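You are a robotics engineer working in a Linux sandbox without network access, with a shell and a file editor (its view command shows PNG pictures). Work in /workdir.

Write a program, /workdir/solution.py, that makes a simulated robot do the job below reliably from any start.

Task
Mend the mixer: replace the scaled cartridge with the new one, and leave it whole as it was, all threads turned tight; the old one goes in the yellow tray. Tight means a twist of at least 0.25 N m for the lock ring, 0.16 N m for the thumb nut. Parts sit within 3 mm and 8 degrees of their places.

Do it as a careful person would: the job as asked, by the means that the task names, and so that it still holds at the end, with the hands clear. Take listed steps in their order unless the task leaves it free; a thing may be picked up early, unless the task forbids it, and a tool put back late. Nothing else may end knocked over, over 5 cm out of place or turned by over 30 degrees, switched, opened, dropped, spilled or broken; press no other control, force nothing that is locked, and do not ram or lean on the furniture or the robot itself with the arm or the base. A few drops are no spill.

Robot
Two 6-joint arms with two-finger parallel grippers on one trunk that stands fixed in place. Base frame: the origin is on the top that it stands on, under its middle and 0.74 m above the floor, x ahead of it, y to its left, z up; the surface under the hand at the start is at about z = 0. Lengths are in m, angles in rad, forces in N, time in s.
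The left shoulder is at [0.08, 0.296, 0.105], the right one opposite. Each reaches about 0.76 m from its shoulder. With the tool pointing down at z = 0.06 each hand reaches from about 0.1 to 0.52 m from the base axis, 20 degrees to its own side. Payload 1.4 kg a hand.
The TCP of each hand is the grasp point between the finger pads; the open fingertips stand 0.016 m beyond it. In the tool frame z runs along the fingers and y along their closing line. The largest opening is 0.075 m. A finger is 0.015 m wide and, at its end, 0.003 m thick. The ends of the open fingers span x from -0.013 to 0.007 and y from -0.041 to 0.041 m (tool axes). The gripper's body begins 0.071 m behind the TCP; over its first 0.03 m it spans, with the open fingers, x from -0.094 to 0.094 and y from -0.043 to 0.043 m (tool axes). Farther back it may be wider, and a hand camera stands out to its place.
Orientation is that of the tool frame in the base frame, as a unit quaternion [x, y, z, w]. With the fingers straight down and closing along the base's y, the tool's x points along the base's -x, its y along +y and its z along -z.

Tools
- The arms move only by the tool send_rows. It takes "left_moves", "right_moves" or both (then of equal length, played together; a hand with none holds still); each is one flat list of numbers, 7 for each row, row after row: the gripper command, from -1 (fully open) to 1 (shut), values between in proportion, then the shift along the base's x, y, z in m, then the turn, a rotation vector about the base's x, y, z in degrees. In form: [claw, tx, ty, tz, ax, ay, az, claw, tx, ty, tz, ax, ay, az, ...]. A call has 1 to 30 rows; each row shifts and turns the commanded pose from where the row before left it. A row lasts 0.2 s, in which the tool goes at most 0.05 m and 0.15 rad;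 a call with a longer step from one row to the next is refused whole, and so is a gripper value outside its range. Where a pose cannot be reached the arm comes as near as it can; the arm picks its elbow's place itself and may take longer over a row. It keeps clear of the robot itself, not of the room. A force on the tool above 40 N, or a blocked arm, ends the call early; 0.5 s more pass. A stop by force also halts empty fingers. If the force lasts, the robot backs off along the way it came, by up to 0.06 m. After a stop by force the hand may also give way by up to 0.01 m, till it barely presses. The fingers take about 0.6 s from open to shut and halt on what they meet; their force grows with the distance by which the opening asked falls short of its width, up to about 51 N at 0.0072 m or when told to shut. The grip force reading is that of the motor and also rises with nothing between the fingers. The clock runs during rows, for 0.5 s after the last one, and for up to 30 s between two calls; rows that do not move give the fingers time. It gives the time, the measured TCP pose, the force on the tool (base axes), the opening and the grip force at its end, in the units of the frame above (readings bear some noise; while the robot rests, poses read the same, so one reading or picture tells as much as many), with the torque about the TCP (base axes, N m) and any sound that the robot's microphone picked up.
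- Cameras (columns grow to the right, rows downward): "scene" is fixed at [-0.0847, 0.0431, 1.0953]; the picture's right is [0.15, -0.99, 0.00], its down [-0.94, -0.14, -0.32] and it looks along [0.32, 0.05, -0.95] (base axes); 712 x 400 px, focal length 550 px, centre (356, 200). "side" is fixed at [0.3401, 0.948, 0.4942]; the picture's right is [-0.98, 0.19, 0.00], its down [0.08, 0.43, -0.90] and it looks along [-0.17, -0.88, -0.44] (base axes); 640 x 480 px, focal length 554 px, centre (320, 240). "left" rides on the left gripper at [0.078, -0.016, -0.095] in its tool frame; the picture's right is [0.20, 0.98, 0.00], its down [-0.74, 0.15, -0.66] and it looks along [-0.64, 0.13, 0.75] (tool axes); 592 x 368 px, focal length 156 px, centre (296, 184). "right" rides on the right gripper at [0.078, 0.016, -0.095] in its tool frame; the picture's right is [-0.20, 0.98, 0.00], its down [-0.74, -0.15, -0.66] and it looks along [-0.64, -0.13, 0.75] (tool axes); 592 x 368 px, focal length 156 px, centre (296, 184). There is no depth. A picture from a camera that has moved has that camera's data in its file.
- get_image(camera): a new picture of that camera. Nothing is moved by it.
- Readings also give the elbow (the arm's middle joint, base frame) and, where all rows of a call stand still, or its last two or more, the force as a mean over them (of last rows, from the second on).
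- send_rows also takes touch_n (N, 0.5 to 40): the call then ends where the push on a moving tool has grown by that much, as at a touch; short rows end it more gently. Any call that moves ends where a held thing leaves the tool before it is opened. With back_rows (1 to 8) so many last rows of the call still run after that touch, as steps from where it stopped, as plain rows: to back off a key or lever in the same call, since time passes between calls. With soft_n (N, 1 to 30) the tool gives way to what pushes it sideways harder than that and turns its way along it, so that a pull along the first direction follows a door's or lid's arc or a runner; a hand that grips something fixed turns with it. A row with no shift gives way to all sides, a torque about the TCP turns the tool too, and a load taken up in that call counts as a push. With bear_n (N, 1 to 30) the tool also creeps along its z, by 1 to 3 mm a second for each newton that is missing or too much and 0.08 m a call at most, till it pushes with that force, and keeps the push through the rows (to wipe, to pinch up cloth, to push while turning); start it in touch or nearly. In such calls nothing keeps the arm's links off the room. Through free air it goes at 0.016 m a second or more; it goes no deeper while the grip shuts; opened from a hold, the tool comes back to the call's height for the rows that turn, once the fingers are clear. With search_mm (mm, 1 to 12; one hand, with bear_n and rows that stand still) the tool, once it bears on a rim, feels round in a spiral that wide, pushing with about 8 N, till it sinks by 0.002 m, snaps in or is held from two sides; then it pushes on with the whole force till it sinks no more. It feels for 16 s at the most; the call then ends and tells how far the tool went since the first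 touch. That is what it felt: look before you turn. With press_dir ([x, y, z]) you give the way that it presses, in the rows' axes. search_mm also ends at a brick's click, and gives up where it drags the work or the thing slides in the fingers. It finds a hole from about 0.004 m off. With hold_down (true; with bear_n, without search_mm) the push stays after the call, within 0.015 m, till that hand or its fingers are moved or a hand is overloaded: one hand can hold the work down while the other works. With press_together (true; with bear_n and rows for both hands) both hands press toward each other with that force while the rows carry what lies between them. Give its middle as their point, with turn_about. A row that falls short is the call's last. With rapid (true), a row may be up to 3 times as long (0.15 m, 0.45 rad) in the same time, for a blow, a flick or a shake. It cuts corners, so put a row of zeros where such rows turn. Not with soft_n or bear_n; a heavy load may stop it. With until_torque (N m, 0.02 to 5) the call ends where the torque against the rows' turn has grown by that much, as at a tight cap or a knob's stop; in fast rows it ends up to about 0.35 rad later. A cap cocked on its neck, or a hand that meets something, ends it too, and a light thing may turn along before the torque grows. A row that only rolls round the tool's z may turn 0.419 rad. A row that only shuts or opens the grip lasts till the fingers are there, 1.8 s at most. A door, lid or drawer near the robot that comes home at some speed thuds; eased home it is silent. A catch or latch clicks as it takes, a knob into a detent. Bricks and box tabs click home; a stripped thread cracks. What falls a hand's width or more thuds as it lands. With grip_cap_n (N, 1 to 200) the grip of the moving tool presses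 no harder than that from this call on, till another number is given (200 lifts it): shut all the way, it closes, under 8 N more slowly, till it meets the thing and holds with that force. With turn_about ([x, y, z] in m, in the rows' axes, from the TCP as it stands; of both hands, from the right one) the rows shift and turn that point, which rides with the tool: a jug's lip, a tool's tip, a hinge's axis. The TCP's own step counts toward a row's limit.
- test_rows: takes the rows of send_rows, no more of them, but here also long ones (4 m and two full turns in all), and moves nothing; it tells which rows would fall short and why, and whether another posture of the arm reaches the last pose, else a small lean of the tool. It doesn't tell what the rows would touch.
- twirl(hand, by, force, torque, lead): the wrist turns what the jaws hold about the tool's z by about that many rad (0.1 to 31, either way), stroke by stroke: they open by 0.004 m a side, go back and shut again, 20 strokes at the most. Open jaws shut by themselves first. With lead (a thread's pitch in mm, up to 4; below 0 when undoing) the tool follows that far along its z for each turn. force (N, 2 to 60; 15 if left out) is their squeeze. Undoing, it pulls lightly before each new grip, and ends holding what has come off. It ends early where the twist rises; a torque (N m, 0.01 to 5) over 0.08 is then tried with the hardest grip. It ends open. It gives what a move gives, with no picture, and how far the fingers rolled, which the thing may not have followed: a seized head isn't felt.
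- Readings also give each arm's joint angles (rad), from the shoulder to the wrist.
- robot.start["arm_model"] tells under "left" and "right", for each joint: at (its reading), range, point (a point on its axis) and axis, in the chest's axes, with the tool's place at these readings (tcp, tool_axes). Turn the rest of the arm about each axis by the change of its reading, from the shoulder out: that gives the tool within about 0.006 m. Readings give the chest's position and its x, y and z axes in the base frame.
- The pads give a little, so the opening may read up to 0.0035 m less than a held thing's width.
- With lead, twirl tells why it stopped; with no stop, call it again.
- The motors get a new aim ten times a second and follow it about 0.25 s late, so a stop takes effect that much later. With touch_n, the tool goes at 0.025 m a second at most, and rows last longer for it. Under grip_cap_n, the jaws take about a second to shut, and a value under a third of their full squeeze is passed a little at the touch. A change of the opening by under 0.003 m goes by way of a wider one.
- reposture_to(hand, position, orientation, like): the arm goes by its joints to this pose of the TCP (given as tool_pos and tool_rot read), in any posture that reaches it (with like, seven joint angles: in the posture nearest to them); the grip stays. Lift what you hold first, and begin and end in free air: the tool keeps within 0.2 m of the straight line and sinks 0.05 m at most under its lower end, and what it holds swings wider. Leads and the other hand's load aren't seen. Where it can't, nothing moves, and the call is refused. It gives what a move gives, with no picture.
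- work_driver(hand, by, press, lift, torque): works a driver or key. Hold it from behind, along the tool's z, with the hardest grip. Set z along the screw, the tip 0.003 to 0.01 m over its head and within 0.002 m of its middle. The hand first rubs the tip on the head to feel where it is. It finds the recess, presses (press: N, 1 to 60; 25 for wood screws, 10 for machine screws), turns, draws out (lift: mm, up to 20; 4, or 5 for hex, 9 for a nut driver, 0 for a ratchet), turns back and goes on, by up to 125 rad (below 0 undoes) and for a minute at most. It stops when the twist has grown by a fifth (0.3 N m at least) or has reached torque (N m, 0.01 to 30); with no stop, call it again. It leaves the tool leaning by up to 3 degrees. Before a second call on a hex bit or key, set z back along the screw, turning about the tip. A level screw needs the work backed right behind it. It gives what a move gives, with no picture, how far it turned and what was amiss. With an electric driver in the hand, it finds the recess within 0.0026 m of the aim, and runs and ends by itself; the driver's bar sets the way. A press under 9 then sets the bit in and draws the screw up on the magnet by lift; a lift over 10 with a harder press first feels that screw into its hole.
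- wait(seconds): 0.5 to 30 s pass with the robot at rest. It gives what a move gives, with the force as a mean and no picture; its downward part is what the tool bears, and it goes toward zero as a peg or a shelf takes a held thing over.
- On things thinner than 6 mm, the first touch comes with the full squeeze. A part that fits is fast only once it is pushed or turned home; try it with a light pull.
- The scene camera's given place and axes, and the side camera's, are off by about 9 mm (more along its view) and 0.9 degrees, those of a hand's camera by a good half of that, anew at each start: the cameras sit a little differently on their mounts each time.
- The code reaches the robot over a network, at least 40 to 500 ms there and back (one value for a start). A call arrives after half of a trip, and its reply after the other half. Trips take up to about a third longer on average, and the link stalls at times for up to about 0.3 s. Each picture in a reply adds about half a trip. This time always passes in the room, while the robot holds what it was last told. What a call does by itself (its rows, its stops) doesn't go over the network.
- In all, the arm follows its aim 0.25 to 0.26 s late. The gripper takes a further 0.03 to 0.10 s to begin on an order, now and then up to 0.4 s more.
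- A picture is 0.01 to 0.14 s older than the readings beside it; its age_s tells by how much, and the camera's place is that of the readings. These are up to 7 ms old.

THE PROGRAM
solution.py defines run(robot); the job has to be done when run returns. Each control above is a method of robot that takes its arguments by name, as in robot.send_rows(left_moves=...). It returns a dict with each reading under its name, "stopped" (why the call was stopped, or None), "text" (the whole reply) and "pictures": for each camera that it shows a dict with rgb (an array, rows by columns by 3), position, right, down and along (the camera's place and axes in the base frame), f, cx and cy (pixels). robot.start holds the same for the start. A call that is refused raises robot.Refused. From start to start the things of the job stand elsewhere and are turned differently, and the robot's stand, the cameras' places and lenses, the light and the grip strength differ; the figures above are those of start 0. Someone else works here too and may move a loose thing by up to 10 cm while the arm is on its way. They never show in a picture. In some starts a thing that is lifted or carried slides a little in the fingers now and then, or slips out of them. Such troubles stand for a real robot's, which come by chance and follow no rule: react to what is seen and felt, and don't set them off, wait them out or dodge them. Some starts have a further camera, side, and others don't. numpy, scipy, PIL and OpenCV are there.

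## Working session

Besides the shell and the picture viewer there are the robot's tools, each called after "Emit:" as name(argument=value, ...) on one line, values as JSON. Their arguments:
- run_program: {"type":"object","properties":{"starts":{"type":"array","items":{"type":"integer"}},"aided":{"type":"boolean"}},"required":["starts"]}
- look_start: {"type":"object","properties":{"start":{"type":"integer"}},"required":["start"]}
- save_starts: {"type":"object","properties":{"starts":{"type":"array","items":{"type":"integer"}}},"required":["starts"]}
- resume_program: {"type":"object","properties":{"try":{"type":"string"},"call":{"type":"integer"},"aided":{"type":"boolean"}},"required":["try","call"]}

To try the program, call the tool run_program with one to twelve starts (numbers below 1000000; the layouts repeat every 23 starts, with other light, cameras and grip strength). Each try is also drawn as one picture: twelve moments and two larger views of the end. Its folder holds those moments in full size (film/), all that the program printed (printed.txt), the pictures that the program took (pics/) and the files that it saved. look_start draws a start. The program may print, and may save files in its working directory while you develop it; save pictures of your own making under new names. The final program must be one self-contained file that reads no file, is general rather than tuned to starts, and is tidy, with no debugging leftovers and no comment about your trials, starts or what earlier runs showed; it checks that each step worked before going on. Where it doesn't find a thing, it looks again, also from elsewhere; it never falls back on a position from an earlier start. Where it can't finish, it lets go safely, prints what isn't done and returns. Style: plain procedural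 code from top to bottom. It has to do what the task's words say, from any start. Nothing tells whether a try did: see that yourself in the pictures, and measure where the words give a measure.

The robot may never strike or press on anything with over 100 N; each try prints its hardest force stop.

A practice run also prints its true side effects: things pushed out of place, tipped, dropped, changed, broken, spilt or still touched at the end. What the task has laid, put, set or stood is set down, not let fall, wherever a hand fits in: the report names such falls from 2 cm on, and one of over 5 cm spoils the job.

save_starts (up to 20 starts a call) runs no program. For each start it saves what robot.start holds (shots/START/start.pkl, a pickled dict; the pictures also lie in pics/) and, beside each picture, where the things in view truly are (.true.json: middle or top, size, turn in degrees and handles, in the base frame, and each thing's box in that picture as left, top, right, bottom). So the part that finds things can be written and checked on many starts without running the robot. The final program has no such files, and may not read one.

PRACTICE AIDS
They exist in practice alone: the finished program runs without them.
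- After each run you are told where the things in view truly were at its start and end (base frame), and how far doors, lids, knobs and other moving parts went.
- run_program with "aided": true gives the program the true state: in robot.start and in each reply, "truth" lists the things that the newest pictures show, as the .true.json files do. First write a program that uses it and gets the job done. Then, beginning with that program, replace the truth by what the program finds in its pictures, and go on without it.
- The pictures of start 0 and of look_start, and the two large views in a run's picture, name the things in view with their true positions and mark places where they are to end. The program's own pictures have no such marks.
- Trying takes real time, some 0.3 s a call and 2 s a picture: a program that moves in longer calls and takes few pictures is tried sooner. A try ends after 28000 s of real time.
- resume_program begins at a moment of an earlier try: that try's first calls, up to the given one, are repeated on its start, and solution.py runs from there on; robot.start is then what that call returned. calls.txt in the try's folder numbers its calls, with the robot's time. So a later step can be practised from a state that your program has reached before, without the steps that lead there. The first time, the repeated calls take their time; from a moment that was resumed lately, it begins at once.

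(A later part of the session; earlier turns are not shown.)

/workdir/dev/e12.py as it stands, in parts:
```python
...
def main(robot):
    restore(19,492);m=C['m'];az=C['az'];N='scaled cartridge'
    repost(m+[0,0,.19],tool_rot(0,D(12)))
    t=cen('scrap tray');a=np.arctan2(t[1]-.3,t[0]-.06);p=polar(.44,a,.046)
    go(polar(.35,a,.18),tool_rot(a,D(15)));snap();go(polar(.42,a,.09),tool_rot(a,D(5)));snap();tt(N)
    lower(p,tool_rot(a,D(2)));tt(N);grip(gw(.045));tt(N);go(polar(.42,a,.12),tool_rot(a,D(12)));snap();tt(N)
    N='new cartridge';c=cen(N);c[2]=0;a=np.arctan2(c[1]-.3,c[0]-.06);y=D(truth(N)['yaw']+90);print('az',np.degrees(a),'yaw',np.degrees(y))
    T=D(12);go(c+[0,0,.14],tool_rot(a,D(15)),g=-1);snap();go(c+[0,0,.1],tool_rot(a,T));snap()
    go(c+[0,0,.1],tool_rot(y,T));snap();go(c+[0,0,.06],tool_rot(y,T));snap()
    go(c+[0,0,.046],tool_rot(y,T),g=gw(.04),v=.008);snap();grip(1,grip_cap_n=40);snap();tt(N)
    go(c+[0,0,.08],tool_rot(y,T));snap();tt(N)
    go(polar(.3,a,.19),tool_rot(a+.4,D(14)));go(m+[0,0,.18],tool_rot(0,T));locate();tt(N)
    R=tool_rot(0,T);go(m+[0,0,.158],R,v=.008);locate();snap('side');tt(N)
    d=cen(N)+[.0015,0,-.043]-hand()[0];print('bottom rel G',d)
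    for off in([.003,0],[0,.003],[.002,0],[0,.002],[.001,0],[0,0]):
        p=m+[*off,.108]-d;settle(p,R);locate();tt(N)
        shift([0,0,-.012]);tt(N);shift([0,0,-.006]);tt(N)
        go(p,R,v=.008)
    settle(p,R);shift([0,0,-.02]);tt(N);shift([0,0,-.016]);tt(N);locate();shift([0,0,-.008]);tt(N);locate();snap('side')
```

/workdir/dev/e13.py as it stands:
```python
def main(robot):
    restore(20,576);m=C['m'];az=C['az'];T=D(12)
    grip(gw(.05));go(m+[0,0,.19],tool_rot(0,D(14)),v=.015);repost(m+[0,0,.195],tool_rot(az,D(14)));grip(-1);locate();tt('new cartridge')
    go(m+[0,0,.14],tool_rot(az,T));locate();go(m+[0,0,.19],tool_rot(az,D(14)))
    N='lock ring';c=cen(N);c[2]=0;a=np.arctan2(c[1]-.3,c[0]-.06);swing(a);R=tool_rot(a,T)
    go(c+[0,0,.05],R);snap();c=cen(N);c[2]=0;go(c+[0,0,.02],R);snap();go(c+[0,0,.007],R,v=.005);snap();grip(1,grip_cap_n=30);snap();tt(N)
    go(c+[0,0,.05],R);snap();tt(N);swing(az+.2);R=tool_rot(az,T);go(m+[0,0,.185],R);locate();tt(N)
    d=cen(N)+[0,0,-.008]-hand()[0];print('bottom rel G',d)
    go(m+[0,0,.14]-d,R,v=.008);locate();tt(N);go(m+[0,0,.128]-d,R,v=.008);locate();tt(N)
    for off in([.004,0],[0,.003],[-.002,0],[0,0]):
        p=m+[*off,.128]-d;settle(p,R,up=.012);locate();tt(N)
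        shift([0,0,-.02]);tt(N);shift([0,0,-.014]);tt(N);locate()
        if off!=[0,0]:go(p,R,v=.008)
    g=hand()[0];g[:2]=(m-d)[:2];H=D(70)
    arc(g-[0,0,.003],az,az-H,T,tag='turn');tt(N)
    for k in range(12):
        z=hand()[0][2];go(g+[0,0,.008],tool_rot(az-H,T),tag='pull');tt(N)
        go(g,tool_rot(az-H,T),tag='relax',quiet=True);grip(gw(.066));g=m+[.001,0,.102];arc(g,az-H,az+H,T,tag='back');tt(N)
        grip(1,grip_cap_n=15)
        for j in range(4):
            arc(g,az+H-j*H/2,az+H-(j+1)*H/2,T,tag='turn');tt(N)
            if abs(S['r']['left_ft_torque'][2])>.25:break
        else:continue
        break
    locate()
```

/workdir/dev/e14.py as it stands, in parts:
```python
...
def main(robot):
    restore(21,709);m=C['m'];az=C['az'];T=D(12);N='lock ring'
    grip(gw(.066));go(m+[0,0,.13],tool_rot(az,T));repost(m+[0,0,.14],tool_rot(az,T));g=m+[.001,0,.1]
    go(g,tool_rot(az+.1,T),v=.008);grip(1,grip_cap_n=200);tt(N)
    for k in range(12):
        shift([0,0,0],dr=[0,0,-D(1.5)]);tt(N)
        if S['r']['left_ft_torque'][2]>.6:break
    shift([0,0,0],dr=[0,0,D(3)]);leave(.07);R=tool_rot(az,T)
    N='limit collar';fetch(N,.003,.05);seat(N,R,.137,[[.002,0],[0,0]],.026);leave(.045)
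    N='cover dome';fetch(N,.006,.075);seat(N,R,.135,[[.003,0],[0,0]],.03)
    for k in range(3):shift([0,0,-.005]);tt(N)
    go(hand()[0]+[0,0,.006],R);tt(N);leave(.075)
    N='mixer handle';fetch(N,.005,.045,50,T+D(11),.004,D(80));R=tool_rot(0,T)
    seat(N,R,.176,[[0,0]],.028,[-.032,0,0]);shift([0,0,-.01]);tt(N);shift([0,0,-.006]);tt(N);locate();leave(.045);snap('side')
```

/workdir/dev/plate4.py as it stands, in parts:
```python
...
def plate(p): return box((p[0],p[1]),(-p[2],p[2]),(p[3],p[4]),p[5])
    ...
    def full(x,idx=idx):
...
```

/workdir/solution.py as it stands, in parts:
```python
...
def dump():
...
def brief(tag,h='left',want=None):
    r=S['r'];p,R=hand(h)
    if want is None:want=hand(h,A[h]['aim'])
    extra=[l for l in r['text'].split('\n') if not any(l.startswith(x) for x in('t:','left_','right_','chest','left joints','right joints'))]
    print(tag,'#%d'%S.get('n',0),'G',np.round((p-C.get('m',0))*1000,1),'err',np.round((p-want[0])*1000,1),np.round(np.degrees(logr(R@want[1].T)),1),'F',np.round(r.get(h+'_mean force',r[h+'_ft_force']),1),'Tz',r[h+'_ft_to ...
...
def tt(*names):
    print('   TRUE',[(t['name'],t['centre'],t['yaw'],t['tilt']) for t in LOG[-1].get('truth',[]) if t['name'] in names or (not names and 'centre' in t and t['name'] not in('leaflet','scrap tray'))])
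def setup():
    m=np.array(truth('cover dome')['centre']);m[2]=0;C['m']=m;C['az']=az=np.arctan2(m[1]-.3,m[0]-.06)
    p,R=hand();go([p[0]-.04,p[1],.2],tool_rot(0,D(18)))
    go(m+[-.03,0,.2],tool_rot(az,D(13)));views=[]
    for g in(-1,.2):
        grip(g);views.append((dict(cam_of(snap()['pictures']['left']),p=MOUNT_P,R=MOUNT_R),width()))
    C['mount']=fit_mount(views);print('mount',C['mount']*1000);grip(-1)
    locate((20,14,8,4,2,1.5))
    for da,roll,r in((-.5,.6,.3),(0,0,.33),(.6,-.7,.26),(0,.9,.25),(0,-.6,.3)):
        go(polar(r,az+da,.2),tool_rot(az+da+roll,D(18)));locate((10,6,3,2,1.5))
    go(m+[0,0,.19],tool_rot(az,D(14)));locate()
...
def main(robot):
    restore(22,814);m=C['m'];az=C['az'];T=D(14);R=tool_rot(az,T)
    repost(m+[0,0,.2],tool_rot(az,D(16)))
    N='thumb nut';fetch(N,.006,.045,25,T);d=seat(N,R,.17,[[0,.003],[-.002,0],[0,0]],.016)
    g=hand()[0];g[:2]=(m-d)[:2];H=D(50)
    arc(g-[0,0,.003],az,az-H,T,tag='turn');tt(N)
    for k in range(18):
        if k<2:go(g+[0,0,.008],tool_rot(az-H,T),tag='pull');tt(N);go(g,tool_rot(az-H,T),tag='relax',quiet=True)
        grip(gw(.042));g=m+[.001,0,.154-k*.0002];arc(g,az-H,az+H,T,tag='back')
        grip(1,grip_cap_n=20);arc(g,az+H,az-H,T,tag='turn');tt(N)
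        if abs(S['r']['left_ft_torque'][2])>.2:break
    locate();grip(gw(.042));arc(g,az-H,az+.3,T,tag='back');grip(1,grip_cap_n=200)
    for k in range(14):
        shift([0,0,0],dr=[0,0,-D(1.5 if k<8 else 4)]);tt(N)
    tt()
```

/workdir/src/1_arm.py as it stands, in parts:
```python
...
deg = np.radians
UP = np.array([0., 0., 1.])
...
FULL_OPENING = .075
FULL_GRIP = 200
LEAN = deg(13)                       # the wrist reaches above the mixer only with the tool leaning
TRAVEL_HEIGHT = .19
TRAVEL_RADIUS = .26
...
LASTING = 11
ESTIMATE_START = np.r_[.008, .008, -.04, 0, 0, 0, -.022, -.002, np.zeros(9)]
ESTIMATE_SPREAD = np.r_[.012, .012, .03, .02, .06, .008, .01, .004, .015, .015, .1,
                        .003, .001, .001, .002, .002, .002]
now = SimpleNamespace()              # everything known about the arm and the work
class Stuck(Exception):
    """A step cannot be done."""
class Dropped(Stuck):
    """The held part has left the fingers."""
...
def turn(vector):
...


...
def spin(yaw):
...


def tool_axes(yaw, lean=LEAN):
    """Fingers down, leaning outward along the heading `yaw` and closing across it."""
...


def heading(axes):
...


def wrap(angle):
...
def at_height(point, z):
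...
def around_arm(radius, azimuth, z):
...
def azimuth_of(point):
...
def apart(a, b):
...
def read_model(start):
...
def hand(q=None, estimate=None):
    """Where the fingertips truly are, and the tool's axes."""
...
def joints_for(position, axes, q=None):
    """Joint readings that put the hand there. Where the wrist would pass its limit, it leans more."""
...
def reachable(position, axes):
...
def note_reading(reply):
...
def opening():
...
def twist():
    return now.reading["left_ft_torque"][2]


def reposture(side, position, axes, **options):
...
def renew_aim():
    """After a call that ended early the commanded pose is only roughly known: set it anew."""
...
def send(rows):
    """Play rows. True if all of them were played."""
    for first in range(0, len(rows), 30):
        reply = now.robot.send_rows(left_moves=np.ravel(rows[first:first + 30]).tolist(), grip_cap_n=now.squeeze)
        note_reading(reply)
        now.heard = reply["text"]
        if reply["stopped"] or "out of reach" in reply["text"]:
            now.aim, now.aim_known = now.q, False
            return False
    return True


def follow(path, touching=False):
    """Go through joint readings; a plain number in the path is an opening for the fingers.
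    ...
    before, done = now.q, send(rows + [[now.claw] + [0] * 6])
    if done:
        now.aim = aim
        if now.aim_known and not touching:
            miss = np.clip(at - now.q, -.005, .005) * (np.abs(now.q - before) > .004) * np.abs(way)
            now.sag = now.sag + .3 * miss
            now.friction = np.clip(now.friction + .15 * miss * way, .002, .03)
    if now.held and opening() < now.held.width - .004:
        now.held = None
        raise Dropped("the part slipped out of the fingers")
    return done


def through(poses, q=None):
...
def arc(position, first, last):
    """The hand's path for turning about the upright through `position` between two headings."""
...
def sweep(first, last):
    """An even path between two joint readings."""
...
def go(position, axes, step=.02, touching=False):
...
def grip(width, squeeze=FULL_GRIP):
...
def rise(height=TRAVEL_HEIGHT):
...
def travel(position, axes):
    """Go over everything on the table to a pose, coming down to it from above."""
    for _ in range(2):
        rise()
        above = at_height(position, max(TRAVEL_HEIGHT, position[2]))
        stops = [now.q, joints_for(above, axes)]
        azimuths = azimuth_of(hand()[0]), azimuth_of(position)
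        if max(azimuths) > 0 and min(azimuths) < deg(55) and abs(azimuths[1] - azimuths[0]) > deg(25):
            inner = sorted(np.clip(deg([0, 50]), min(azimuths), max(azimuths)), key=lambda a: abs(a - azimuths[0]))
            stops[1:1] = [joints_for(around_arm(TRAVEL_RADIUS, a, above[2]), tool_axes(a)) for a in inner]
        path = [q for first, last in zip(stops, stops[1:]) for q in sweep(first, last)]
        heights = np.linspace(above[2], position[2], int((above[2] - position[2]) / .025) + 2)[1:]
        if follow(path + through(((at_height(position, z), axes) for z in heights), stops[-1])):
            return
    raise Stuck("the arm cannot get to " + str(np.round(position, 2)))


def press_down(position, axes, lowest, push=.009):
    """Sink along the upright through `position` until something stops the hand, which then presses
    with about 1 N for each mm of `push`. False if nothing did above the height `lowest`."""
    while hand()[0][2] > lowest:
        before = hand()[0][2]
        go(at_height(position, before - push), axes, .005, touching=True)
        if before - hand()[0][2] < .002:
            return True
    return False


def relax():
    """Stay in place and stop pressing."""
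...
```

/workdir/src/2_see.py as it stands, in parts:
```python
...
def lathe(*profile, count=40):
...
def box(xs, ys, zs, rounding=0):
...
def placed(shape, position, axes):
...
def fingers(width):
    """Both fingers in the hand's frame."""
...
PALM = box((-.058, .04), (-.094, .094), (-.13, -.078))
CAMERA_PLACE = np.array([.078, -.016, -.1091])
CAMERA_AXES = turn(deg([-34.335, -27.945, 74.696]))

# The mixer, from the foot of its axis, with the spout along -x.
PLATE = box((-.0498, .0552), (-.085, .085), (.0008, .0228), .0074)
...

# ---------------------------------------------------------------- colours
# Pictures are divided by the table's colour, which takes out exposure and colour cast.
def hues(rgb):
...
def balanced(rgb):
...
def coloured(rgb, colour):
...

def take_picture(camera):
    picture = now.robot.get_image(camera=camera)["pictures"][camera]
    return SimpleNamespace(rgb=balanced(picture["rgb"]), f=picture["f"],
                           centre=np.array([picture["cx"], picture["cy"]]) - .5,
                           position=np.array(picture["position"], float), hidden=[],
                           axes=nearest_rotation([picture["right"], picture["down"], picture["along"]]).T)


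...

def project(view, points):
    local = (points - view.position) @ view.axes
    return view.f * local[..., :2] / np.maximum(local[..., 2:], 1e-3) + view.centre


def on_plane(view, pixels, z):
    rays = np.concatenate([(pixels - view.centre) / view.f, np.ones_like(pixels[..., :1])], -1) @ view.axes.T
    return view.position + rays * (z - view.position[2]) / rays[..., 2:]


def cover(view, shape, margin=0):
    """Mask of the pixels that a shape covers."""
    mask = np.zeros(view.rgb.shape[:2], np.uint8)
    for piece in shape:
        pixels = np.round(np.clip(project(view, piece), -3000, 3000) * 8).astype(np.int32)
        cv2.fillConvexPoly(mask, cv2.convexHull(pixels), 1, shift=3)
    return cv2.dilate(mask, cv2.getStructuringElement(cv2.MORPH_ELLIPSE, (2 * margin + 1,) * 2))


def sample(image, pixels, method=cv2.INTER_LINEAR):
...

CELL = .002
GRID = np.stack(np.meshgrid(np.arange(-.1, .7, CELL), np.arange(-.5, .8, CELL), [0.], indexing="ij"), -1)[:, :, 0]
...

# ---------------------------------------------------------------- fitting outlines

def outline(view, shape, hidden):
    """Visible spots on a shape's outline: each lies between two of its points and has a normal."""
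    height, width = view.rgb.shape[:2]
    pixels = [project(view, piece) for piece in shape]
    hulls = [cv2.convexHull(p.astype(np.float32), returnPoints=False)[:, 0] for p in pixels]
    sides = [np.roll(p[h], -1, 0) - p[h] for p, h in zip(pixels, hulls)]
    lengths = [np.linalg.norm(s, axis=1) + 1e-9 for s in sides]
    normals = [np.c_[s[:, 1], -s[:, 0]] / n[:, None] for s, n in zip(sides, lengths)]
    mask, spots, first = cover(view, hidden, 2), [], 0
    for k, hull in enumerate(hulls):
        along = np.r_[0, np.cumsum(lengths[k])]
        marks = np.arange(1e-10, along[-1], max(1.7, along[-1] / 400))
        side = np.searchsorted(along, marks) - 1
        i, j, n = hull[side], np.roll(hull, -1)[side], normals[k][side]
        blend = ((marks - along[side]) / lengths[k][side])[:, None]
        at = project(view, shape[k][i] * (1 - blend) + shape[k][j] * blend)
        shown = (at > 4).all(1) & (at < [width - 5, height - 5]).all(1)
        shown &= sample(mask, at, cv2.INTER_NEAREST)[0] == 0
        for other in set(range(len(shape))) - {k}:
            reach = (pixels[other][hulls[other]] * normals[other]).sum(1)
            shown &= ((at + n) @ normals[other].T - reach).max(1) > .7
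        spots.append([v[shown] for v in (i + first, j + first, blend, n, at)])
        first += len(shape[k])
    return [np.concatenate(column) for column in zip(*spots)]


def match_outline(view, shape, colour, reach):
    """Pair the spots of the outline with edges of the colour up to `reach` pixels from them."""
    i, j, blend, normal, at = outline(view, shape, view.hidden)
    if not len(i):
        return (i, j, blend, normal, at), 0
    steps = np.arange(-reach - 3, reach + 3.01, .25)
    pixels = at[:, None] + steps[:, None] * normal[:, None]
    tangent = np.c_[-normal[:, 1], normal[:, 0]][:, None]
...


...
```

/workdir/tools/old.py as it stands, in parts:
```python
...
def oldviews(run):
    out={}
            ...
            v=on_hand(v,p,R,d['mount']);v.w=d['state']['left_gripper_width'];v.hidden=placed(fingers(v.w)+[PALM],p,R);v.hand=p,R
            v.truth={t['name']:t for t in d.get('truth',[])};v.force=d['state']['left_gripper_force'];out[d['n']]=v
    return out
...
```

```bash
cd /workdir
python3 - <<'E'
s=open('/workdir/src/2_see.py').read()
a=s.index('# The mixer, from the foot');b=s.index('# ---------------------------------------------------------------- colours')
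s=s[:a]+'''TRUNK = [lathe((.06, 0), (.06, .02)), lathe((.025, 0), (.025, 1))]

# The mixer, from the foot of its axis, with the spout along -x.
PLATE = box((-.0498, .0552), (-.085, .085), (.0008, .0228), .0074)
ON_PLATE = [lathe((.030, .018), (.028, .093), (.022, .104)), box((-.1, 0), (-.014, .014), (.05, .082)),
            box((-.013, .013), (-.108, -.088), (0, .004)), box((-.013, .013), (.088, .108), (0, .004))]

# Its parts, each from the foot of its own axis. seat: the height of that in the mixer; entry: the
# height at which it must be well centred; grip: where the fingertips go; width: what they then
# read; gap: how far they open for it; faces: outlines that pictures show well, with their colours.
STEM = [lathe((.0117, .035), (.0117, .042), (.0095, .055)), lathe((.0078, .055), (.0078, .068), (.003, .086))]
BARREL = lathe((.0173, 0), (.0173, .035))
LUG = box((-.02, -.017), (-.003, .003), (.028, .035))
DOTS = [lathe((.0029, .02), count=16) + [-.0682, side, 0] for side in (-.004, .004)]


def describe(name, seat, entry, grip, width, gap, solid, faces, **special):
    usual = dict(mark=faces[0][1], keyed=False, slope=0, screen=[], thread=None, place=None)
    return SimpleNamespace(name=name, seat=seat, entry=entry, grip=np.array(grip), width=width, gap=gap,
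                           solid=solid, faces=faces, **{**usual, **special})


OLD, NEW = (describe(name, .070, .110, (0, 0, .046), .0187, .04, [BARREL, LUG] + STEM, [([BARREL], "blue")],
                     keyed=True, screen=STEM) for name in ("old cartridge", "new cartridge"))
RING = describe("lock ring", .093, .111, (0, 0, .006), .047, .07, [lathe((.0238, 0), (.0238, .016))],
                [([lathe((.0239, 0), (.0239, .0146), (.0226, .016))], "yellow")],
                thread=SimpleNamespace(angle=deg(1080), length=.005, swing=deg(80), clutch=22, snug=.14, tight=.42))
COLLAR = describe("limit collar", .112, .131, (0, 0, .003), .0285, .05, [lathe((.0145, 0), (.0145, .009))],
                  [([lathe((.0147, 0), (.0147, .009))], "chrome")], mark="red")
DOME = describe("cover dome", .092, .116, (0, 0, .006), .0525, .075,
                [lathe((.0265, 0), (.0265, .0185), (.0195, .033))],
                [([lathe((.0261, .0185), (.0193, .033))], "chrome")])
HANDLE = describe("handle", .126, .162, (-.03, 0, .009), .0215, .045,
                  [lathe((.016, 0), (.016, .02)), box((-.08, 0), (-.011, .011), (.013, .02))],
                  [([lathe((.0162, .0197)), box((-.0787, 0), (-.0104, .0104), (.017, .019))], "chrome"),
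                   (DOTS[:1], "blue"), (DOTS[1:], "red")], keyed=True, slope=deg(11))
NUT = describe("thumb nut", .146, .162, (0, 0, .006), .024, .045, [lathe((.0125, 0), (.0125, .016))],
               [([lathe((.0125, 0), (.0125, .0135), (.0107, .016))], "chrome")],
               thread=SimpleNamespace(angle=deg(1400), length=.004, swing=deg(55), clutch=28, snug=.1, tight=.3))
PARTS = [OLD, NEW, RING, COLLAR, DOME, HANDLE, NUT]
DROOP = deg(4)                       # of the handle without its nut


def mixer(estimate=None):
    x, y, yaw = (now.estimate if estimate is None else estimate)[8:LASTING]
    return np.array([x, y, 0]), spin(yaw)


def on_plate(estimate=None):
    fitted = [piece + UP * part.seat for part in now.fitted for piece in part.solid]
    return placed(ON_PLATE + fitted, *mixer(estimate))


def in_hand():
    """All that rides on the hand, in its frame."""
    held = placed(now.held.part.solid, now.held.position, now.held.axes) if now.held else []
    return fingers(opening()) + [PALM] + held


'''+s[b:]
a=s.index('def take_picture(');b=s.index('def project(')
s=s[:a]+'''def take_picture():
    picture = now.robot.get_image(camera="left")["pictures"]["left"]
    return SimpleNamespace(rgb=balanced(picture["rgb"]), f=picture["f"],
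                           centre=np.array([picture["cx"], picture["cy"]]) - .5)


def view_from(picture, position, axes, hidden, mount=None):
    """A picture with the camera's place for a pose of the hand, and the shapes that block its view."""
    mount = now.mount if mount is None else mount
    return SimpleNamespace(**vars(picture), position=position + axes @ (CAMERA_PLACE + mount[:3]),
                           axes=axes @ turn(mount[3:]) @ CAMERA_AXES, hidden=hidden)


def look(hidden=()):
    return view_from(take_picture(), *hand(), placed(in_hand(), *hand()) + list(hidden))


'''+s[b:]
a=s.index('def on_plane(');b=s.index('def cover(')
s=s[:a]+s[b:]
s=s.replace('''def outline(view, shape, hidden):''','''def outline(view, shape):''').replace('cover(view, hidden, 2), [], 0','cover(view, view.hidden, 2), [], 0').replace('outline(view, shape, view.hidden)','outline(view, shape)')
a=s.index('CELL = .002');b=s.index('# ---------------------------------------------------------------- fitting outlines')
s=s[:a]+'''# ---------------------------------------------------------------- maps of the table

CELL = .002
GRID = np.stack(np.meshgrid(np.arange(-.2, .75, CELL), np.arange(-.4, .95, CELL), [0.], indexing="ij"), -1)[:, :, 0]


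def cells(points):
    """The row and column of GRID under points."""
    index = np.round((points - GRID[0, 0])[..., :2] / CELL).astype(int)
    return tuple(np.moveaxis(np.clip(index, 0, np.subtract(GRID.shape[:2], 1)), -1, 0))


def disc(radius):
    return cv2.getStructuringElement(cv2.MORPH_ELLIPSE, (2 * radius + 1,) * 2)


def from_above(view, colour, z):
    """Where on GRID, at the height z, the picture has a colour."""
    mask = coloured(view.rgb, colour) & (cover(view, view.hidden, 2) == 0)
    return (sample(mask.astype(np.float32), project(view, GRID + UP * z)) > .5).astype(np.uint8)


def relief(shape):
    """The height of a shape over each cell of GRID, and -1 beside it."""
    heights = np.full(GRID.shape[:2], -1, np.float32)
    for piece in sorted(shape, key=lambda piece: piece[:, 2].max()):
        corners = np.column_stack(cells(piece)[::-1]).astype(np.int32)
        cv2.fillConvexPoly(heights, cv2.convexHull(corners), float(piece[:, 2].max()))
    return heights


def likeness(mask, shape):
    """For each cell, how well the mask is filled under the shape and empty around it (up to 1)."""
    inside = (relief(placed(shape, GRID[70, 70], np.eye(3)))[:141, :141] > -1).astype(np.uint8)
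    around = cv2.dilate(inside, disc(7)) - cv2.dilate(inside, disc(3))
    return cv2.filter2D(mask.astype(np.float32), -1, inside / inside.sum() - around / around.sum())


def peaks(scores, count):
    """The best few (score, place on the table, index of the map) in several maps of scores."""
    best, which = np.max(scores, 0), np.argmax(scores, 0)
    for _ in range(count):
        cell = np.unravel_index(best.argmax(), best.shape)
        yield best[cell], GRID[cell], which[cell]
        cv2.circle(best, (int(cell[1]), int(cell[0])), 10, -9, -1)


'''+s[b:]
s=s.replace('cv2.dilate(mask, cv2.getStructuringElement(cv2.MORPH_ELLIPSE, (2 * margin + 1,) * 2))','cv2.dilate(mask, disc(margin))')
open('/workdir/src/2_see.py','w').write(s)
s=open('/workdir/src/1_arm.py').read()
s=s.replace('''    for _ in range(2):
        rise()
        above''','''    now.estimate[LASTING:] = 0
    for _ in range(2):
        rise()
        above''')
s=s.replace('''        now.held = None
        raise Dropped("the part slipped out of the fingers")''','''        part, now.held = now.held.part, None
        part.place = at_height(hand()[0], 0), spin(heading(hand()[1]))
        raise Dropped(f"the {part.name} slipped out of the fingers")''')
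open('/workdir/src/1_arm.py','w').write(s)
E
cat > src/3_find.py <<'E'


# ---------------------------------------------------------------- finding the mixer

def station(azimuth):
    """A pose to look at the table from, clear of everything on it."""
    azimuth = np.clip(azimuth, deg(-58), deg(110))
    return around_arm(TRAVEL_RADIUS, azimuth, TRAVEL_HEIGHT), tool_axes(azimuth)


def calibrate_camera():
    """Find how the camera sits on the hand from the outlines of the fingers."""
    shots = []
    for width in (.03, FULL_OPENING):
        grip(width)
        shots.append((take_picture(), opening()))
    roots = [box((-.06, .01), (-.07, .07), (-.07, -.047))]
    fit = fit_outline(lambda x: [(view_from(picture, np.zeros(3), np.eye(3), roots, x), fingers(width), "dark")
                                 for picture, width in shots],
                      np.zeros(6), np.diag([.004] * 3 + [.005] * 3) ** 2, (14, 10, 6, 3, 2, 1.5))
    if fit.share > .5:
        now.mount = fit.x
    return fit.share > .5


def locate(reaches=(6, 3, 2, 1.5)):
    """Improve the estimate of the arm's errors and the mixer's place from the outline of its plate."""
    picture, own = take_picture(), in_hand()

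    def scene(x):
        pose = hand(estimate=x)
        return [(view_from(picture, *pose, placed(own, *pose) + on_plate(x)), placed([PLATE], *mixer(x)), "white")]

    covariance = np.diag(ESTIMATE_SPREAD ** 2)
    covariance[:LASTING, :LASTING] = now.covariance[:LASTING, :LASTING]
    fit = fit_outline(scene, np.r_[now.estimate[:LASTING], np.zeros(6)], covariance, reaches)
    good = fit.count > 40 and fit.share > .35
    if good:
        now.estimate, now.covariance = fit.x, fit.covariance
    return good


def find_mixer():
    yaws = deg(np.arange(-40, 41, 5))
    for azimuth in deg([-25, 5, -50, 35, -10]):
        travel(*station(azimuth))
        white = from_above(look(), "white", PLATE[:, 2].max())
        scores = [likeness(white, placed([PLATE], np.zeros(3), spin(yaw))) for yaw in yaws]
        score, place, which = next(peaks(scores, 1))
        now.estimate[8:LASTING] = *place[:2], yaws[which]
        if score > .3 and locate((20, 14, 8, 4, 2, 1.5)):
            break
    else:
        raise Stuck("the mixer is not to be seen")
    azimuth, seen = azimuth_of(mixer()[0]), 0
    for outward, sideways, roll, lean in ((-.02, 0, 0, 13), (-.04, -.06, 40, 18), (.02, 0, 0, 24),
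                                          (-.07, .12, -40, 18), (-.05, 0, 50, 18), (0, 0, -45, 16)):
        travel(mixer()[0] + spin(azimuth) @ [outward, sideways, .2], tool_axes(azimuth + deg(roll), deg(lean)))
        seen += locate((10, 6, 3, 2, 1.5))
    if seen < 3:
        raise Stuck("the mixer's plate is not seen well enough")


def bearing(sightings, marks, plain):
    """The turn about its axis at which a part's blue marks fit the pictures, and how blue they are.

    sightings: (view, the part's position); plain: what is blue whichever way the part is turned."""
    yaws = deg(np.arange(-180, 180))
    points = marks @ np.swapaxes(turn(UP * yaws[:, None]), 1, 2)
    score = np.zeros(len(yaws))
    for view, position in sightings:
        red, blue, _ = hues(view.rgb)
        known = cover(view, view.hidden + placed(plain, position, np.eye(3)), 1)
        excess = np.clip((blue - red) / .8, 0, 1) * (known == 0)
        score += sample(excess, project(view, points + position)).mean(1)
    score = gaussian_filter1d(score, 3, mode="wrap")
    return yaws[score.argmax()], score.max()


# ---------------------------------------------------------------- finding things on the table

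def resting(part, position, yaw):
    """The pose of a part that stands on the table; the handle tips onto its lever."""
    return position + UP * part.solid[0][:, 0].max() * np.sin(part.slope), spin(yaw) @ turn([0, -part.slope, 0])


def fixtures():
    return TRUNK + placed([PLATE], *mixer()) + on_plate() + [lathe((.08, 0), (.08, .1)) + now.foot]


def fit_part(part, picture, start, covariance, reaches):
    """Fit x, y, z, turn and apparent size of a part that stands on the table."""
    blocked = placed(in_hand(), *hand()) + on_plate()

    def scene(x):
        position, axes = resting(part, x[:3], x[3])
        view = view_from(picture, *hand(), blocked + placed(part.screen, position, axes))
        return [(view, placed(shape, position, axes * (1 + x[4])), colour) for shape, colour in part.faces]

    fit = fit_outline(scene, start, covariance, reaches)
    fit.view = scene(fit.x)[0][0]
    return fit


def search(part):
    """Look for a part in one picture, best near its last known place. Gives a fit or None."""
    picture, (shape, _) = take_picture(), part.faces[0]
    others = [piece for other in PARTS if other.place and other is not part
              for piece in placed(other.solid, *other.place)]
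    view = view_from(picture, *hand(), placed(in_hand(), *hand()) + fixtures())
    mask = from_above(view, part.mark, np.vstack(shape)[:, 2].mean())
    yaws = deg(np.arange(0, 360, 10)) if part is HANDLE else [0]
    doubt = 9. * (np.linalg.norm(GRID - now.foot, axis=2) > .65) + .2 * (relief(others) > -1)
    if part.place:
        doubt += .7 * np.linalg.norm(GRID - part.place[0], axis=2)
    scores = [likeness(mask, placed(shape, np.zeros(3), spin(yaw))) - doubt for yaw in yaws]
    spread = np.diag([.01, .01, .002, .15 if part is HANDLE else 1e-4, .015]) ** 2
    z = part.place[0][2] - resting(part, np.zeros(3), 0)[0][2] if part.place else 0
    fits = [(score, fit_part(part, picture, np.r_[place[:2], z, yaws[which], 0], spread, (8, 5, 3, 2, 1.5)))
            for score, place, which in peaks(scores, 3) if score > .15]
    fits = [(score + fit.share, fit) for score, fit in fits if fit.share > .2]
    return max(fits, key=lambda pair: pair[0])[1] if fits else None


def find(part):
    """Look for a part from where it should be in view, then from all around."""
    first = azimuth_of(part.place[0]) if part.place else deg(-55)
    for azimuth in [first, first + .4, first - .4] + sorted(deg([-55, -20, 20, 60, 100]), key=lambda a: abs(a - first)):
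        travel(*station(azimuth))
        fit = search(part)
        if fit:
            part.place = resting(part, fit.x[:3], fit.x[3])
            return fit
    raise Stuck(f"the {part.name} is not to be seen")


def track(part, fit):
    """Improve a part's fit with a new picture. None if it is no longer there."""
    drift = np.diag([.001, .001, .0004, .005 * (part is HANDLE), .003]) ** 2
    fit = fit_part(part, take_picture(), fit.x, fit.covariance + drift, (6, 4, 2.5, 1.5))
    if fit.share < .2:
        return None
    part.place = resting(part, fit.x[:3], fit.x[3])
    return fit


def find_tray():
    """The middle of the tray's floor."""
    for azimuth in deg([-55, -35, -15, 15, 50]):
        travel(*station(azimuth))
        place = see_tray()
        if place is not None:
            return place
    raise Stuck("the yellow tray is not to be seen")


def see_tray():
    yellow = cv2.morphologyEx(from_above(look(on_plate()), "yellow", .012), cv2.MORPH_CLOSE, disc(3))
    depth = cv2.distanceTransform(yellow, cv2.DIST_L2, 5) * CELL * (np.linalg.norm(GRID - now.foot, axis=2) < .72)
    if depth.max() < .032:
        return None
    return GRID[depth > .9 * depth.max()].mean(0)


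def free_spot(part):
    """A place with room for a part and the fingers, on the free side of the arm."""
    for azimuth in deg([75, 95, 55]):
        travel(*station(azimuth))
        free = cv2.medianBlur(from_above(look(), "table", 0), 5)
        taken = relief(fixtures() + [piece for other in PARTS if other.place
                                     for piece in placed(other.solid, *other.place)]) > -1
        room = cv2.distanceTransform(free * ~taken, cv2.DIST_L2, 5) * CELL
        options = []
        for radius in np.arange(.22, .37, .02):
            for angle in azimuth + deg(np.arange(-32, 33, 4)):
                spot = around_arm(radius, angle, 0)
                footprint = np.vstack(placed(part.solid, spot, spin(angle)))
                options.append((min(room[cells(footprint)].min(), .07) - .02 * abs(radius - .3) - .002 * angle, spot))
        score, spot = max(options, key=lambda option: option[0])
        if score > .03:
            return spot
    raise Stuck("there is no free place on the table")


# ---------------------------------------------------------------- choosing a grip

def surroundings(part, margin):
    """The height of all that the hand must keep clear of when it goes for a part, grown by a margin."""
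    others = [piece for other in PARTS if other.place and other is not part
              for piece in placed(other.solid, *other.place)]
    return cv2.dilate(relief(fixtures() + others), disc(round(margin / CELL))) + margin


def clear(position, axes, gap, heights):
    edges = [piece[:8] + (piece[8:] - piece[:8]) * t for piece in fingers(gap) for t in np.linspace(0, 1, 6)]
    points = np.vstack(edges + [lathe((.1, -.085), (.07, -.085), (.04, -.085), (.1, -.15))]) @ axes.T + position
    return np.all(points[:, 2] > heights[cells(points)])


def suits_mixer(part, yaw, lean):
    """Whether a part that is gripped so, relative to itself, can be fitted without a new grip."""
    base, axes = mixer()
    return lean == LEAN and not (part.keyed and abs(wrap(heading(axes) + yaw - azimuth_of(base))) > deg(62))


def choose_grip(part):
    """The heading and lean of the hand relative to a part on the table."""
    position, axes = part.place
    point = position + axes @ part.grip
    options = [(yaw, lean) for lean in (LEAN, deg(21), deg(29), deg(37))
               for yaw in (deg([0, 180]) if part is HANDLE else deg(np.arange(-180, 180, 10)))]

    def effort(option):
        roll = abs(wrap(heading(axes) + option[0] - azimuth_of(point)))
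        at_mixer = abs(wrap(heading(mixer()[1]) + option[0] - azimuth_of(mixer()[0]))) * part.keyed
        return roll ** 2 + 2 * option[1] + (at_mixer ** 2 if suits_mixer(part, *option) else 10)

    options = [option for option in sorted(options, key=effort) if reachable(point, axes @ tool_axes(*option))]
    for margin in (.01, .004, -1):
        heights = surroundings(part, margin) if margin > 0 else None
        for option in options:
            if heights is None or clear(point, axes @ tool_axes(*option), part.gap, heights):
                return option
    raise Stuck(f"the {part.name} is out of reach")
E
cat > src/4_job.py <<'E'


# ---------------------------------------------------------------- holding parts

def close_on(part, squeeze=FULL_GRIP):
    grip(0, squeeze)
    return abs(opening() - part.width) < .003


def hold(part, position, axes):
    """Note that the fingers have a part that has this pose."""
    p, r = hand()
    if not part.keyed:
        axes = spin(heading(r))
    now.held = SimpleNamespace(part=part, width=opening(), position=r.T @ (position - p) * [1, 0, 1],
                               axes=r.T @ axes, turn=wrap(heading(r) - heading(axes)))
    part.place = None


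def holding(position, axes):
    """The pose of the hand that gives the held part this pose."""
    r = axes @ now.held.axes.T
    return position - r @ now.held.position, r


def held_pose():
    p, r = hand()
    return p + r @ now.held.position, r @ now.held.axes


def let_go():
    part, now.held = now.held.part, None
    relax()
    grip(part.gap)
    rise()


def set_down(position, axes):
    """Lower the held part until it stands, and leave it there."""
    part, (p, r) = now.held.part, holding(position, axes)
    travel(p + UP * .012, r)
    press_down(p, r, p[2] - .012, .006)
    relax()
    position, axes = held_pose()
    part.place = position, axes if part.keyed else np.eye(3)
    let_go()


def park(yaw=0):
    """Set the held part on a free spot, turned as nearly as can be by `yaw` from the line to the arm."""
    part = now.held.part
    spot = free_spot(part)
    roll = np.clip(wrap(yaw + now.held.turn), -deg(100), deg(100)) if part.keyed else 0
    set_down(*resting(part, spot, azimuth_of(spot) + roll - now.held.turn))


def inspect(part, fit):
    """Look at a part closely from three sides. Gives its fit, or None if it is no longer there."""
    position, axes = part.place
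    yaw, lean = choose_grip(part)
    middle = position + axes @ part.grip
    yaw = azimuth_of(middle) + np.clip(wrap(heading(axes) + yaw - azimuth_of(middle)), -deg(45), deg(45))
    poses = [tool_axes(yaw + side, max(lean, LEAN)) for side in deg([-60, 0, 60])]
    heights, z = surroundings(part, .012), np.vstack(part.solid)[:, 2].max() + .022
    while z < TRAVEL_HEIGHT and not all(clear(at_height(middle, z), r, part.gap, heights) for r in poses):
        z += .02
    point, sightings = at_height(middle, min(z, TRAVEL_HEIGHT)), []
    poses = [r for r in poses if clear(point, r, part.gap, heights) and reachable(point, r)]
    for r in poses or [tool_axes(azimuth_of(middle), max(lean, deg(21)))]:
        (go if sightings else travel)(point, r)
        fit = track(part, fit)
        if not fit:
            return None
        sightings.append((fit.view, fit.x[:3]))
    if part is NEW:
        fit.x[3], _ = bearing(sightings, LUG * [1, .6, 1], [BARREL])
        part.place = resting(part, fit.x[:3], fit.x[3])
    return fit


def pick_up(part):
    """Take a part from the table. True if the grip suits fitting it."""
    for _ in range(5):
        grip(part.gap)
        fit = inspect(part, find(part))
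        if not fit:
            continue
        yaw, lean = choose_grip(part)
        for height in (np.vstack(part.solid)[:, 2].max() + .015 - part.grip[2], 0):
            position, axes = part.place
            pose = position + axes @ part.grip + UP * height, axes @ tool_axes(yaw, lean)
            if height:
                swivel(*pose)
            else:
                go(*pose, .008)
            fit = track(part, fit)
            if not fit:
                break
        if fit and close_on(part):
            hold(part, *part.place)
            rise()
            return suits_mixer(part, yaw, lean)
    raise Stuck(f"the {part.name} cannot be picked up")


def swivel(position, axes):
    """Turn the wrist at the present height, the way that it can turn, then sink to a pose."""
    above = at_height(position, max(position[2], hand()[0][2]))
    last = joints_for(above, axes)
    follow(sweep(now.q, last) + through([(position, axes)], last))


# ---------------------------------------------------------------- working on the mixer

def centre(pose, tries=3):
    """Bring the hand to the pose that pose() gives, correcting by looks at the plate."""
    for _ in range(tries):
        locate()
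        if apart(hand()[0], pose()[0]) < .0007 and abs(hand()[0][2] - pose()[0][2]) < .0015:
            return
        go(*pose(), .005)


def in_mixer(height, yaw=0):
    base, axes = mixer()
    return base + UP * height, axes @ spin(yaw)


def comes_off(part):
    """Pull lightly; if the part stays, ease back."""
    p, r = hand()
    go(p + UP * .011, r, .006, touching=True)
    if hand()[0][2] > p[2] + .005 and opening() > part.width - .003:
        return True
    go(p, r, .006, touching=True)
    return False


def regrip(part, height, yaw, squeeze):
    """Open, turn the wrist back and grip a threaded part anew. Gives the point to turn about."""
    point = lambda: in_mixer(height)[0] + part.grip
    follow([part.gap] + arc(point(), heading(hand()[1]), yaw))
    centre(lambda: (point(), tool_axes(yaw)), 1)
    if not close_on(part, squeeze):
        raise Stuck(f"the {part.name} is not between the fingers")
    return point()


def unscrew(part):
    thread, middle = part.thread, azimuth_of(mixer()[0])
    first, last = middle - thread.swing, middle + thread.swing
    grip(part.gap)
    travel(in_mixer(part.seat + .02)[0] + part.grip, tool_axes(middle))
    locate()
    go(in_mixer(part.seat)[0] + part.grip, tool_axes(middle), .008)
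    for turned in np.arange(0, 2 * thread.angle, 2 * thread.swing):
        height = part.seat + thread.length * min(turned / thread.angle, 1)
        point = regrip(part, height, first, FULL_GRIP)
        follow(arc(point, first, last), touching=True)
        hold(part, *in_mixer(height))
        if turned > thread.angle / 2 and comes_off(part):
            follow(arc(hand()[0], last, middle))
            return
        now.held = None
    raise Stuck(f"the {part.name} does not come off")


def grip_in_place(part, lean):
    """Grip a part that merely sits on the mixer."""
    def seat():
        position, axes = in_mixer(part.seat, yaw)
        return position, axes @ turn([0, -DROOP * (part is HANDLE), 0])

    def pose(height):
        position, axes = seat()
        return position + axes @ part.grip + UP * height, axes @ tool_axes(roll, lean)

    yaw = 0
    roll = 0 if part is HANDLE else azimuth_of(mixer()[0]) - heading(mixer()[1])
    grip(part.gap)
    travel(*pose(.025))
    locate()
    if part is HANDLE:
        found, blueness = bearing([(look(), in_mixer(part.seat - .004)[0])], (DOTS[0] + DOTS[0].mean(0)) / 2, [])
        yaw = wrap(found - heading(mixer()[1])) if blueness > .4 else 0
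        go(*pose(.025))
    go(*pose(0), .008)
    centre(lambda: pose(0), 2)
    if not close_on(part):
        raise Stuck(f"the {part.name} is not between the fingers")
    hold(part, *seat())


def take_off(part, lean=LEAN):
    if part.thread:
        unscrew(part)
    else:
        grip_in_place(part, lean)
    now.fitted.remove(part)
    p, r = hand()
    go(p + UP * .02, r, .004, touching=True)
    rise()


def lean_to_reach(point):
    for lean in deg([13, 19, 25, 31, 37]):
        axes = tool_axes(azimuth_of(point), lean)
        if reachable(point, axes) and reachable(at_height(point, .12), axes):
            break
    return lean


def discard():
    """Take the old cartridge out and stand it in the tray."""
    tray = find_tray()
    take_off(OLD, lean_to_reach(tray + OLD.grip))
    tray = find_tray()
    axes = spin(azimuth_of(tray) - now.held.turn)
    set_down(tray + UP * .004, axes)


def lower_into_place(part):
    """Lower the held part onto its seat, trying a little to each side if it stops short."""
    yaw = 0 if part.keyed else azimuth_of(mixer()[0]) - heading(mixer()[1])
    rest = part.seat + (part.thread.length if part.thread else 0)

    def pose(height):
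        position, axes = holding(*in_mixer(height, yaw))
        return position + spin(heading(axes)) @ [*shift, 0], axes

    shift = 0, 0
    travel(*pose(TRAVEL_HEIGHT - part.grip[2]))
    centre(lambda: pose(TRAVEL_HEIGHT - part.grip[2] - .012), 2)
    for shift in .0018 * np.array([(0, 0), (1, 0), (-1, 0), (0, 1), (0, -1), (2, 0), (-2, 0), (3, 0), (-3, 0)]):
        if not press_down(*pose(part.entry), pose(part.entry + .008)[0][2]):
            go(*pose(part.entry), .005)
            centre(lambda: pose(part.entry))
            press_down(*pose(rest), pose(rest - .012)[0][2])
        if part is NEW and rest + .0035 < held_pose()[0][2] < rest + .012:
            wiggle(rest)
        if part is DOME:
            press_down(*pose(rest), pose(rest - .012)[0][2], .014)
        relax()
        if held_pose()[0][2] < rest + .0035:
            return
        p, r = hand()
        go(at_height(p, max(p[2] + .006, pose(part.entry + .01)[0][2])), r, .005)
    raise Stuck(f"the {part.name} does not go into its place")


def wiggle(rest):
    """Turn the cartridge to and fro under a light push until its lug finds the slot."""
    position, axes = held_pose()
    for yaw in deg([4, -4, 8, -8, 13, -13, 20, -20]):
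        p, r = holding(position - UP * .007, spin(yaw) @ axes)
        go(p, r, touching=True)
        if held_pose()[0][2] < position[2] - .002:
            press_down(p, r, p[2] - .012)
            return


def screw_down(part):
    """Turn a part down with a light grip that slips when it is snug, then tighten it with a hard one."""
    thread, middle = part.thread, azimuth_of(mixer()[0])
    first, last = middle + thread.swing, middle - thread.swing
    yaw, point, turned, idle = heading(hand()[1]), hand()[0], 0, []
    while len(idle) < 6 or twist() < np.median(idle) + thread.snug:
        if turned > 1.6 * thread.angle:
            raise Stuck(f"the {part.name} does not come tight")
        height = part.seat + thread.length * max(1 - turned / thread.angle, 0)
        if yaw < last + .01:
            now.held, yaw = None, first
            point = regrip(part, height, first, thread.clutch)
        step = min(yaw - last, deg(40))
        follow(arc(point - UP * .001, yaw, yaw - step), touching=True)
        yaw, turned = yaw - step, turned + step
        idle.append(twist())
    relax()
    now.held, yaw = None, middle + deg(25)
    point = regrip(part, part.seat, yaw, FULL_GRIP)
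    while twist() < np.median(idle) + thread.tight:
        if yaw < last:
            raise Stuck(f"the {part.name} does not come tight")
        yaw -= deg(2)
        follow(through([(point, tool_axes(yaw))]), touching=True)
    hold(part, *in_mixer(part.seat))


def put_on(part):
    for _ in range(3):
        if pick_up(part):
            break
        park(-azimuth_of(mixer()[0]) * (part is NEW))
    lower_into_place(part)
    now.fitted.append(part)
    if part.thread:
        screw_down(part)
    let_go()


# ---------------------------------------------------------------- the job

def get_ready(robot):
    vars(now).update(robot=robot, estimate=ESTIMATE_START.copy(), covariance=np.diag(ESTIMATE_SPREAD ** 2),
                     mount=np.zeros(6), aim_known=False, claw=-1., squeeze=FULL_GRIP, held=None,
                     sag=np.array([0, 0, -.006, .003, 0, 0]), friction=np.array([.006, .014, .014, .011, .007, .007]),
                     fitted=[OLD, RING, COLLAR, DOME, HANDLE, NUT])
    for part in PARTS:
        part.place = None
    read_model(robot.start)
    note_reading(robot.start)
    now.aim = now.q
    p, r = hand()
    go(at_height(p, .2), tool_axes(heading(r), deg(20)), .012)
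    renew_aim()
    reposture("right", [.2, -.44, .22], tool_axes(deg(-45), deg(20)))
    for azimuth in deg([70, 90, 50]):
        travel(*station(azimuth))
        if calibrate_camera():
            break
    find_mixer()


def mend():
    for part in (NUT, HANDLE, DOME, COLLAR, RING):
        take_off(part)
        park()
    discard()
    for part in (NEW, RING, COLLAR, DOME, HANDLE, NUT):
        put_on(part)


def run(robot):
    try:
        get_ready(robot)
        mend()
        travel(*station(deg(60)))
        print("The mixer is mended.")
    except (Stuck, robot.Refused) as trouble:
        print("Not done:", trouble)
E
cat > dev/spy.py <<'E'


# ---- development logger
import copy, functools, pickle, traceback, time as _time
_LOG, _T, _DEPTH = [], {}, [0]
_NAMES = {"old cartridge": "scaled cartridge", "handle": "mixer handle"}
_CENTRE = {"old cartridge": [0, 0, .043], "new cartridge": [0, 0, .043], "lock ring": [0, 0, .008], "limit collar": [0, 0, .0045],
           "cover dome": [0, 0, .0165], "handle": [-.032, 0, .01], "thumb nut": [0, 0, .008]}
_mm = lambda v: str(np.round(np.array(v, float) * 1000, 1).tolist()).replace(" ", "")


def _state():
    return copy.deepcopy(({k: v for k, v in vars(now).items() if k not in ("robot", "reading", "heard")}, PARTS))


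class _Spy:
    def __init__(self, robot):
        self._r, self.start, self.Refused, self.n = robot, robot.start, robot.Refused, 0
        for t in robot.start.get("truth", []): _T[t["name"]] = t

    def __getattr__(self, name):
        def call(**kw):
            before = _state()
            stack = [f.name for f in traceback.extract_stack()[:-1] if f.name in globals() and not f.name.startswith("_")]
            try: r = getattr(self._r, name)(**kw)
            except self.Refused as e:
                _say("REFUSED", name, e); raise
            self.n += 1
            d = {k: v for k, v in r.items() if k != "pictures"}
            d.update(n=self.n, call=name, kw=kw, before=before, stack=stack)
            for cam, p in r.get("pictures", {}).items():
                d["picture"] = {**p, "rgb": cv2.imencode(".png", np.asarray(p["rgb"]))[1].tobytes()}
                d["reading"] = {k: v for k, v in now.reading.items() if k not in ("pictures", "truth")}
            _LOG.append(d)
            for t in r.get("truth", []): _T[t["name"]] = dict(t, n=self.n)
            extra = [l for l in r["text"].split("\n") if l and not l.startswith(("t:", "left_", "right_", "chest", "left joints", "right joints"))]
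            if name == "send_rows" and (extra or r["stopped"]): _say("!!", stack[-4:], r["stopped"], str(extra)[:300])
            return r
        return call


def _say(*a):
    print("%4d %s" % (getattr(getattr(now, "robot", None), "n", 0), " " * _DEPTH[0]), *a)


def _true(part):
    return _T.get(_NAMES.get(part.name, part.name))


def _err(part, position, axes):
    t = _true(part)
    if not t: return "-"
    c = position + axes @ _CENTRE[part.name]
    m = _T.get("_m")
    if m is not None and apart(c, mixer()[0]) < .05: c = c - mixer()[0] + m
    return "true-est %s yaw %.0f tilt %s age %d" % (_mm((t["centre"] - c) @ spin(heading(hand()[1]))), np.degrees(wrap(deg(t["yaw"] + 90) - heading(axes))) * part.keyed, t["tilt"], now.robot.n - t.get("n", 0))


def _held():
    return ("HELD " + _err(now.held.part, *held_pose())) if now.held else ""


def _wrap(name, after=None, enter=False):
    f = globals()[name]

    @functools.wraps(f)
    def _g(*a, **k):
        if enter:
            _say(name, getattr(a[0], "name", "") if a else "", "t=%.0f" % now.reading["t"] if hasattr(now, "reading") else ""); _DEPTH[0] += 1
        try: r = f(*a, **k)
        finally: _DEPTH[0] -= enter
        if after: _say(name, after(r, *a))
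        return r
    globals()[name] = _g


def _rel():
    return _mm((hand()[0] - mixer()[0]) @ spin(heading(hand()[1])))


_fit = lambda r, part, *a: "none" if not r else "%s n=%d share %.2f x %s size %.3f %s" % (part.name, r.count, r.share, _mm(r.x[:3]), r.x[4], _err(part, *resting(part, r.x[:3], r.x[3])))
_F = {}
_fo = fit_outline
def fit_outline(*a):
    _F["f"] = _fo(*a); return _F["f"]
for _n in ("take_off", "put_on", "park", "discard", "pick_up", "lower_into_place", "screw_down", "find_mixer", "wiggle", "check_place", "recover", "stand_up", "turn_over"):
    if _n in globals(): _wrap(_n, enter=True)
_wrap("calibrate_camera", lambda r: "%s %s share %.2f" % (r, _mm(now.mount), _F["f"].share))
_wrap("locate", lambda r, *a: "%s%d %.2f hand %s play %s %s" % ("" if r else "FAILED ", _F["f"].count, _F["f"].share, _rel(), np.round(now.estimate[LASTING:] * 1000).astype(int).tolist(), _held()))
_wrap("find_mixer", lambda r: "%s sag %s friction %s" % (_mm(now.estimate[:LASTING]), _mm(now.sag), _mm(now.friction)))
_wrap("search", _fit); _wrap("track", _fit)
_wrap("bearing", lambda r, *a: "%.0f blue %.2f true %s" % (np.degrees(r[0]), r[1], [(np.degrees(wrap(deg(_T[k]["yaw"] + 90))).round()) for k in ("new cartridge", "mixer handle") if k in _T]))
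_wrap("choose_grip", lambda r, part: "%s roll %.0f" % (np.degrees(r).round(), np.degrees(wrap(heading(part.place[1]) + r[0] - azimuth_of(part.place[0])))))
_wrap("close_on", lambda r, part, *a: "%s w %.4f f %.0f hand %s" % (r, opening(), now.reading["left_gripper_force"], _rel() if apart(hand()[0], mixer()[0]) < .05 else _mm(hand()[0])))
_wrap("press_down", lambda r, *a: "%s z %.1f F %s %s" % (r, 1000 * held_pose()[0][2] if now.held else 1000 * hand()[0][2], now.reading["left_ft_force"], _held()))
_wrap("comes_off", lambda r, part: "%s %s" % (r, _true(part) and _true(part)["centre"]))
_wrap("let_go", lambda r: str([(k[:9], t["centre"], t["yaw"], t["tilt"]) for k, t in _T.items() if k[0] != "_" and "centre" in t and _T.get("_last") == k]))
_wrap("free_spot", lambda r, part: _mm(r)); _wrap("see_tray", lambda r: "%s true %s" % (r is not None and _mm(r), _T.get("scrap tray", {}).get("centre")))
_wrap("screw_down", lambda r, part: "Tz %s" % [d["left_ft_torque"][2] for d in _LOG if d["stack"][-3:-1] == ["screw_down", "follow"] and d["before"][0]["fitted"][-1].name == part.name])
_hold = hold
def hold(part, *a):
    _T["_last"] = _NAMES.get(part.name, part.name); _hold(part, *a)
_run = run
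def run(robot):
    spy = _Spy(robot)
    if "thumb nut" in _T: _T["_m"] = at_height(_T["thumb nut"]["centre"], 0).round(2)
    t0 = _time.time()
    try: _run(spy)
    except Exception: traceback.print_exc(file=__import__("sys").stdout)
    finally:
        _say("end t=%.0f real %.0f cpu %.0f sag %s friction %s est %s" % (now.reading["t"], _time.time() - t0, _time.process_time(), _mm(now.sag), _mm(now.friction), _mm(now.estimate[:LASTING])))
        pickle.dump(dict(start={k: v for k, v in robot.start.items() if k != "pictures"}, log=_LOG, end=_state()), open("log.pkl", "wb"))
E
cat > mk.sh <<'E'
#!/bin/bash
cd /workdir
if [ "$1" = final ]; then cat src/*.py > solution.py; else cat src/*.py dev/spy.py $2 > solution.py; fi
python3 -c "import ast;ast.parse(open('solution.py').read())" && wc -l solution.py
python3 -m pyflakes solution.py 2>/dev/null
E
chmod +x mk.sh; ./mk.sh dev; python3 -c "exec(open('/workdir/solution.py').read())"
```

```text
1292 solution.py
```

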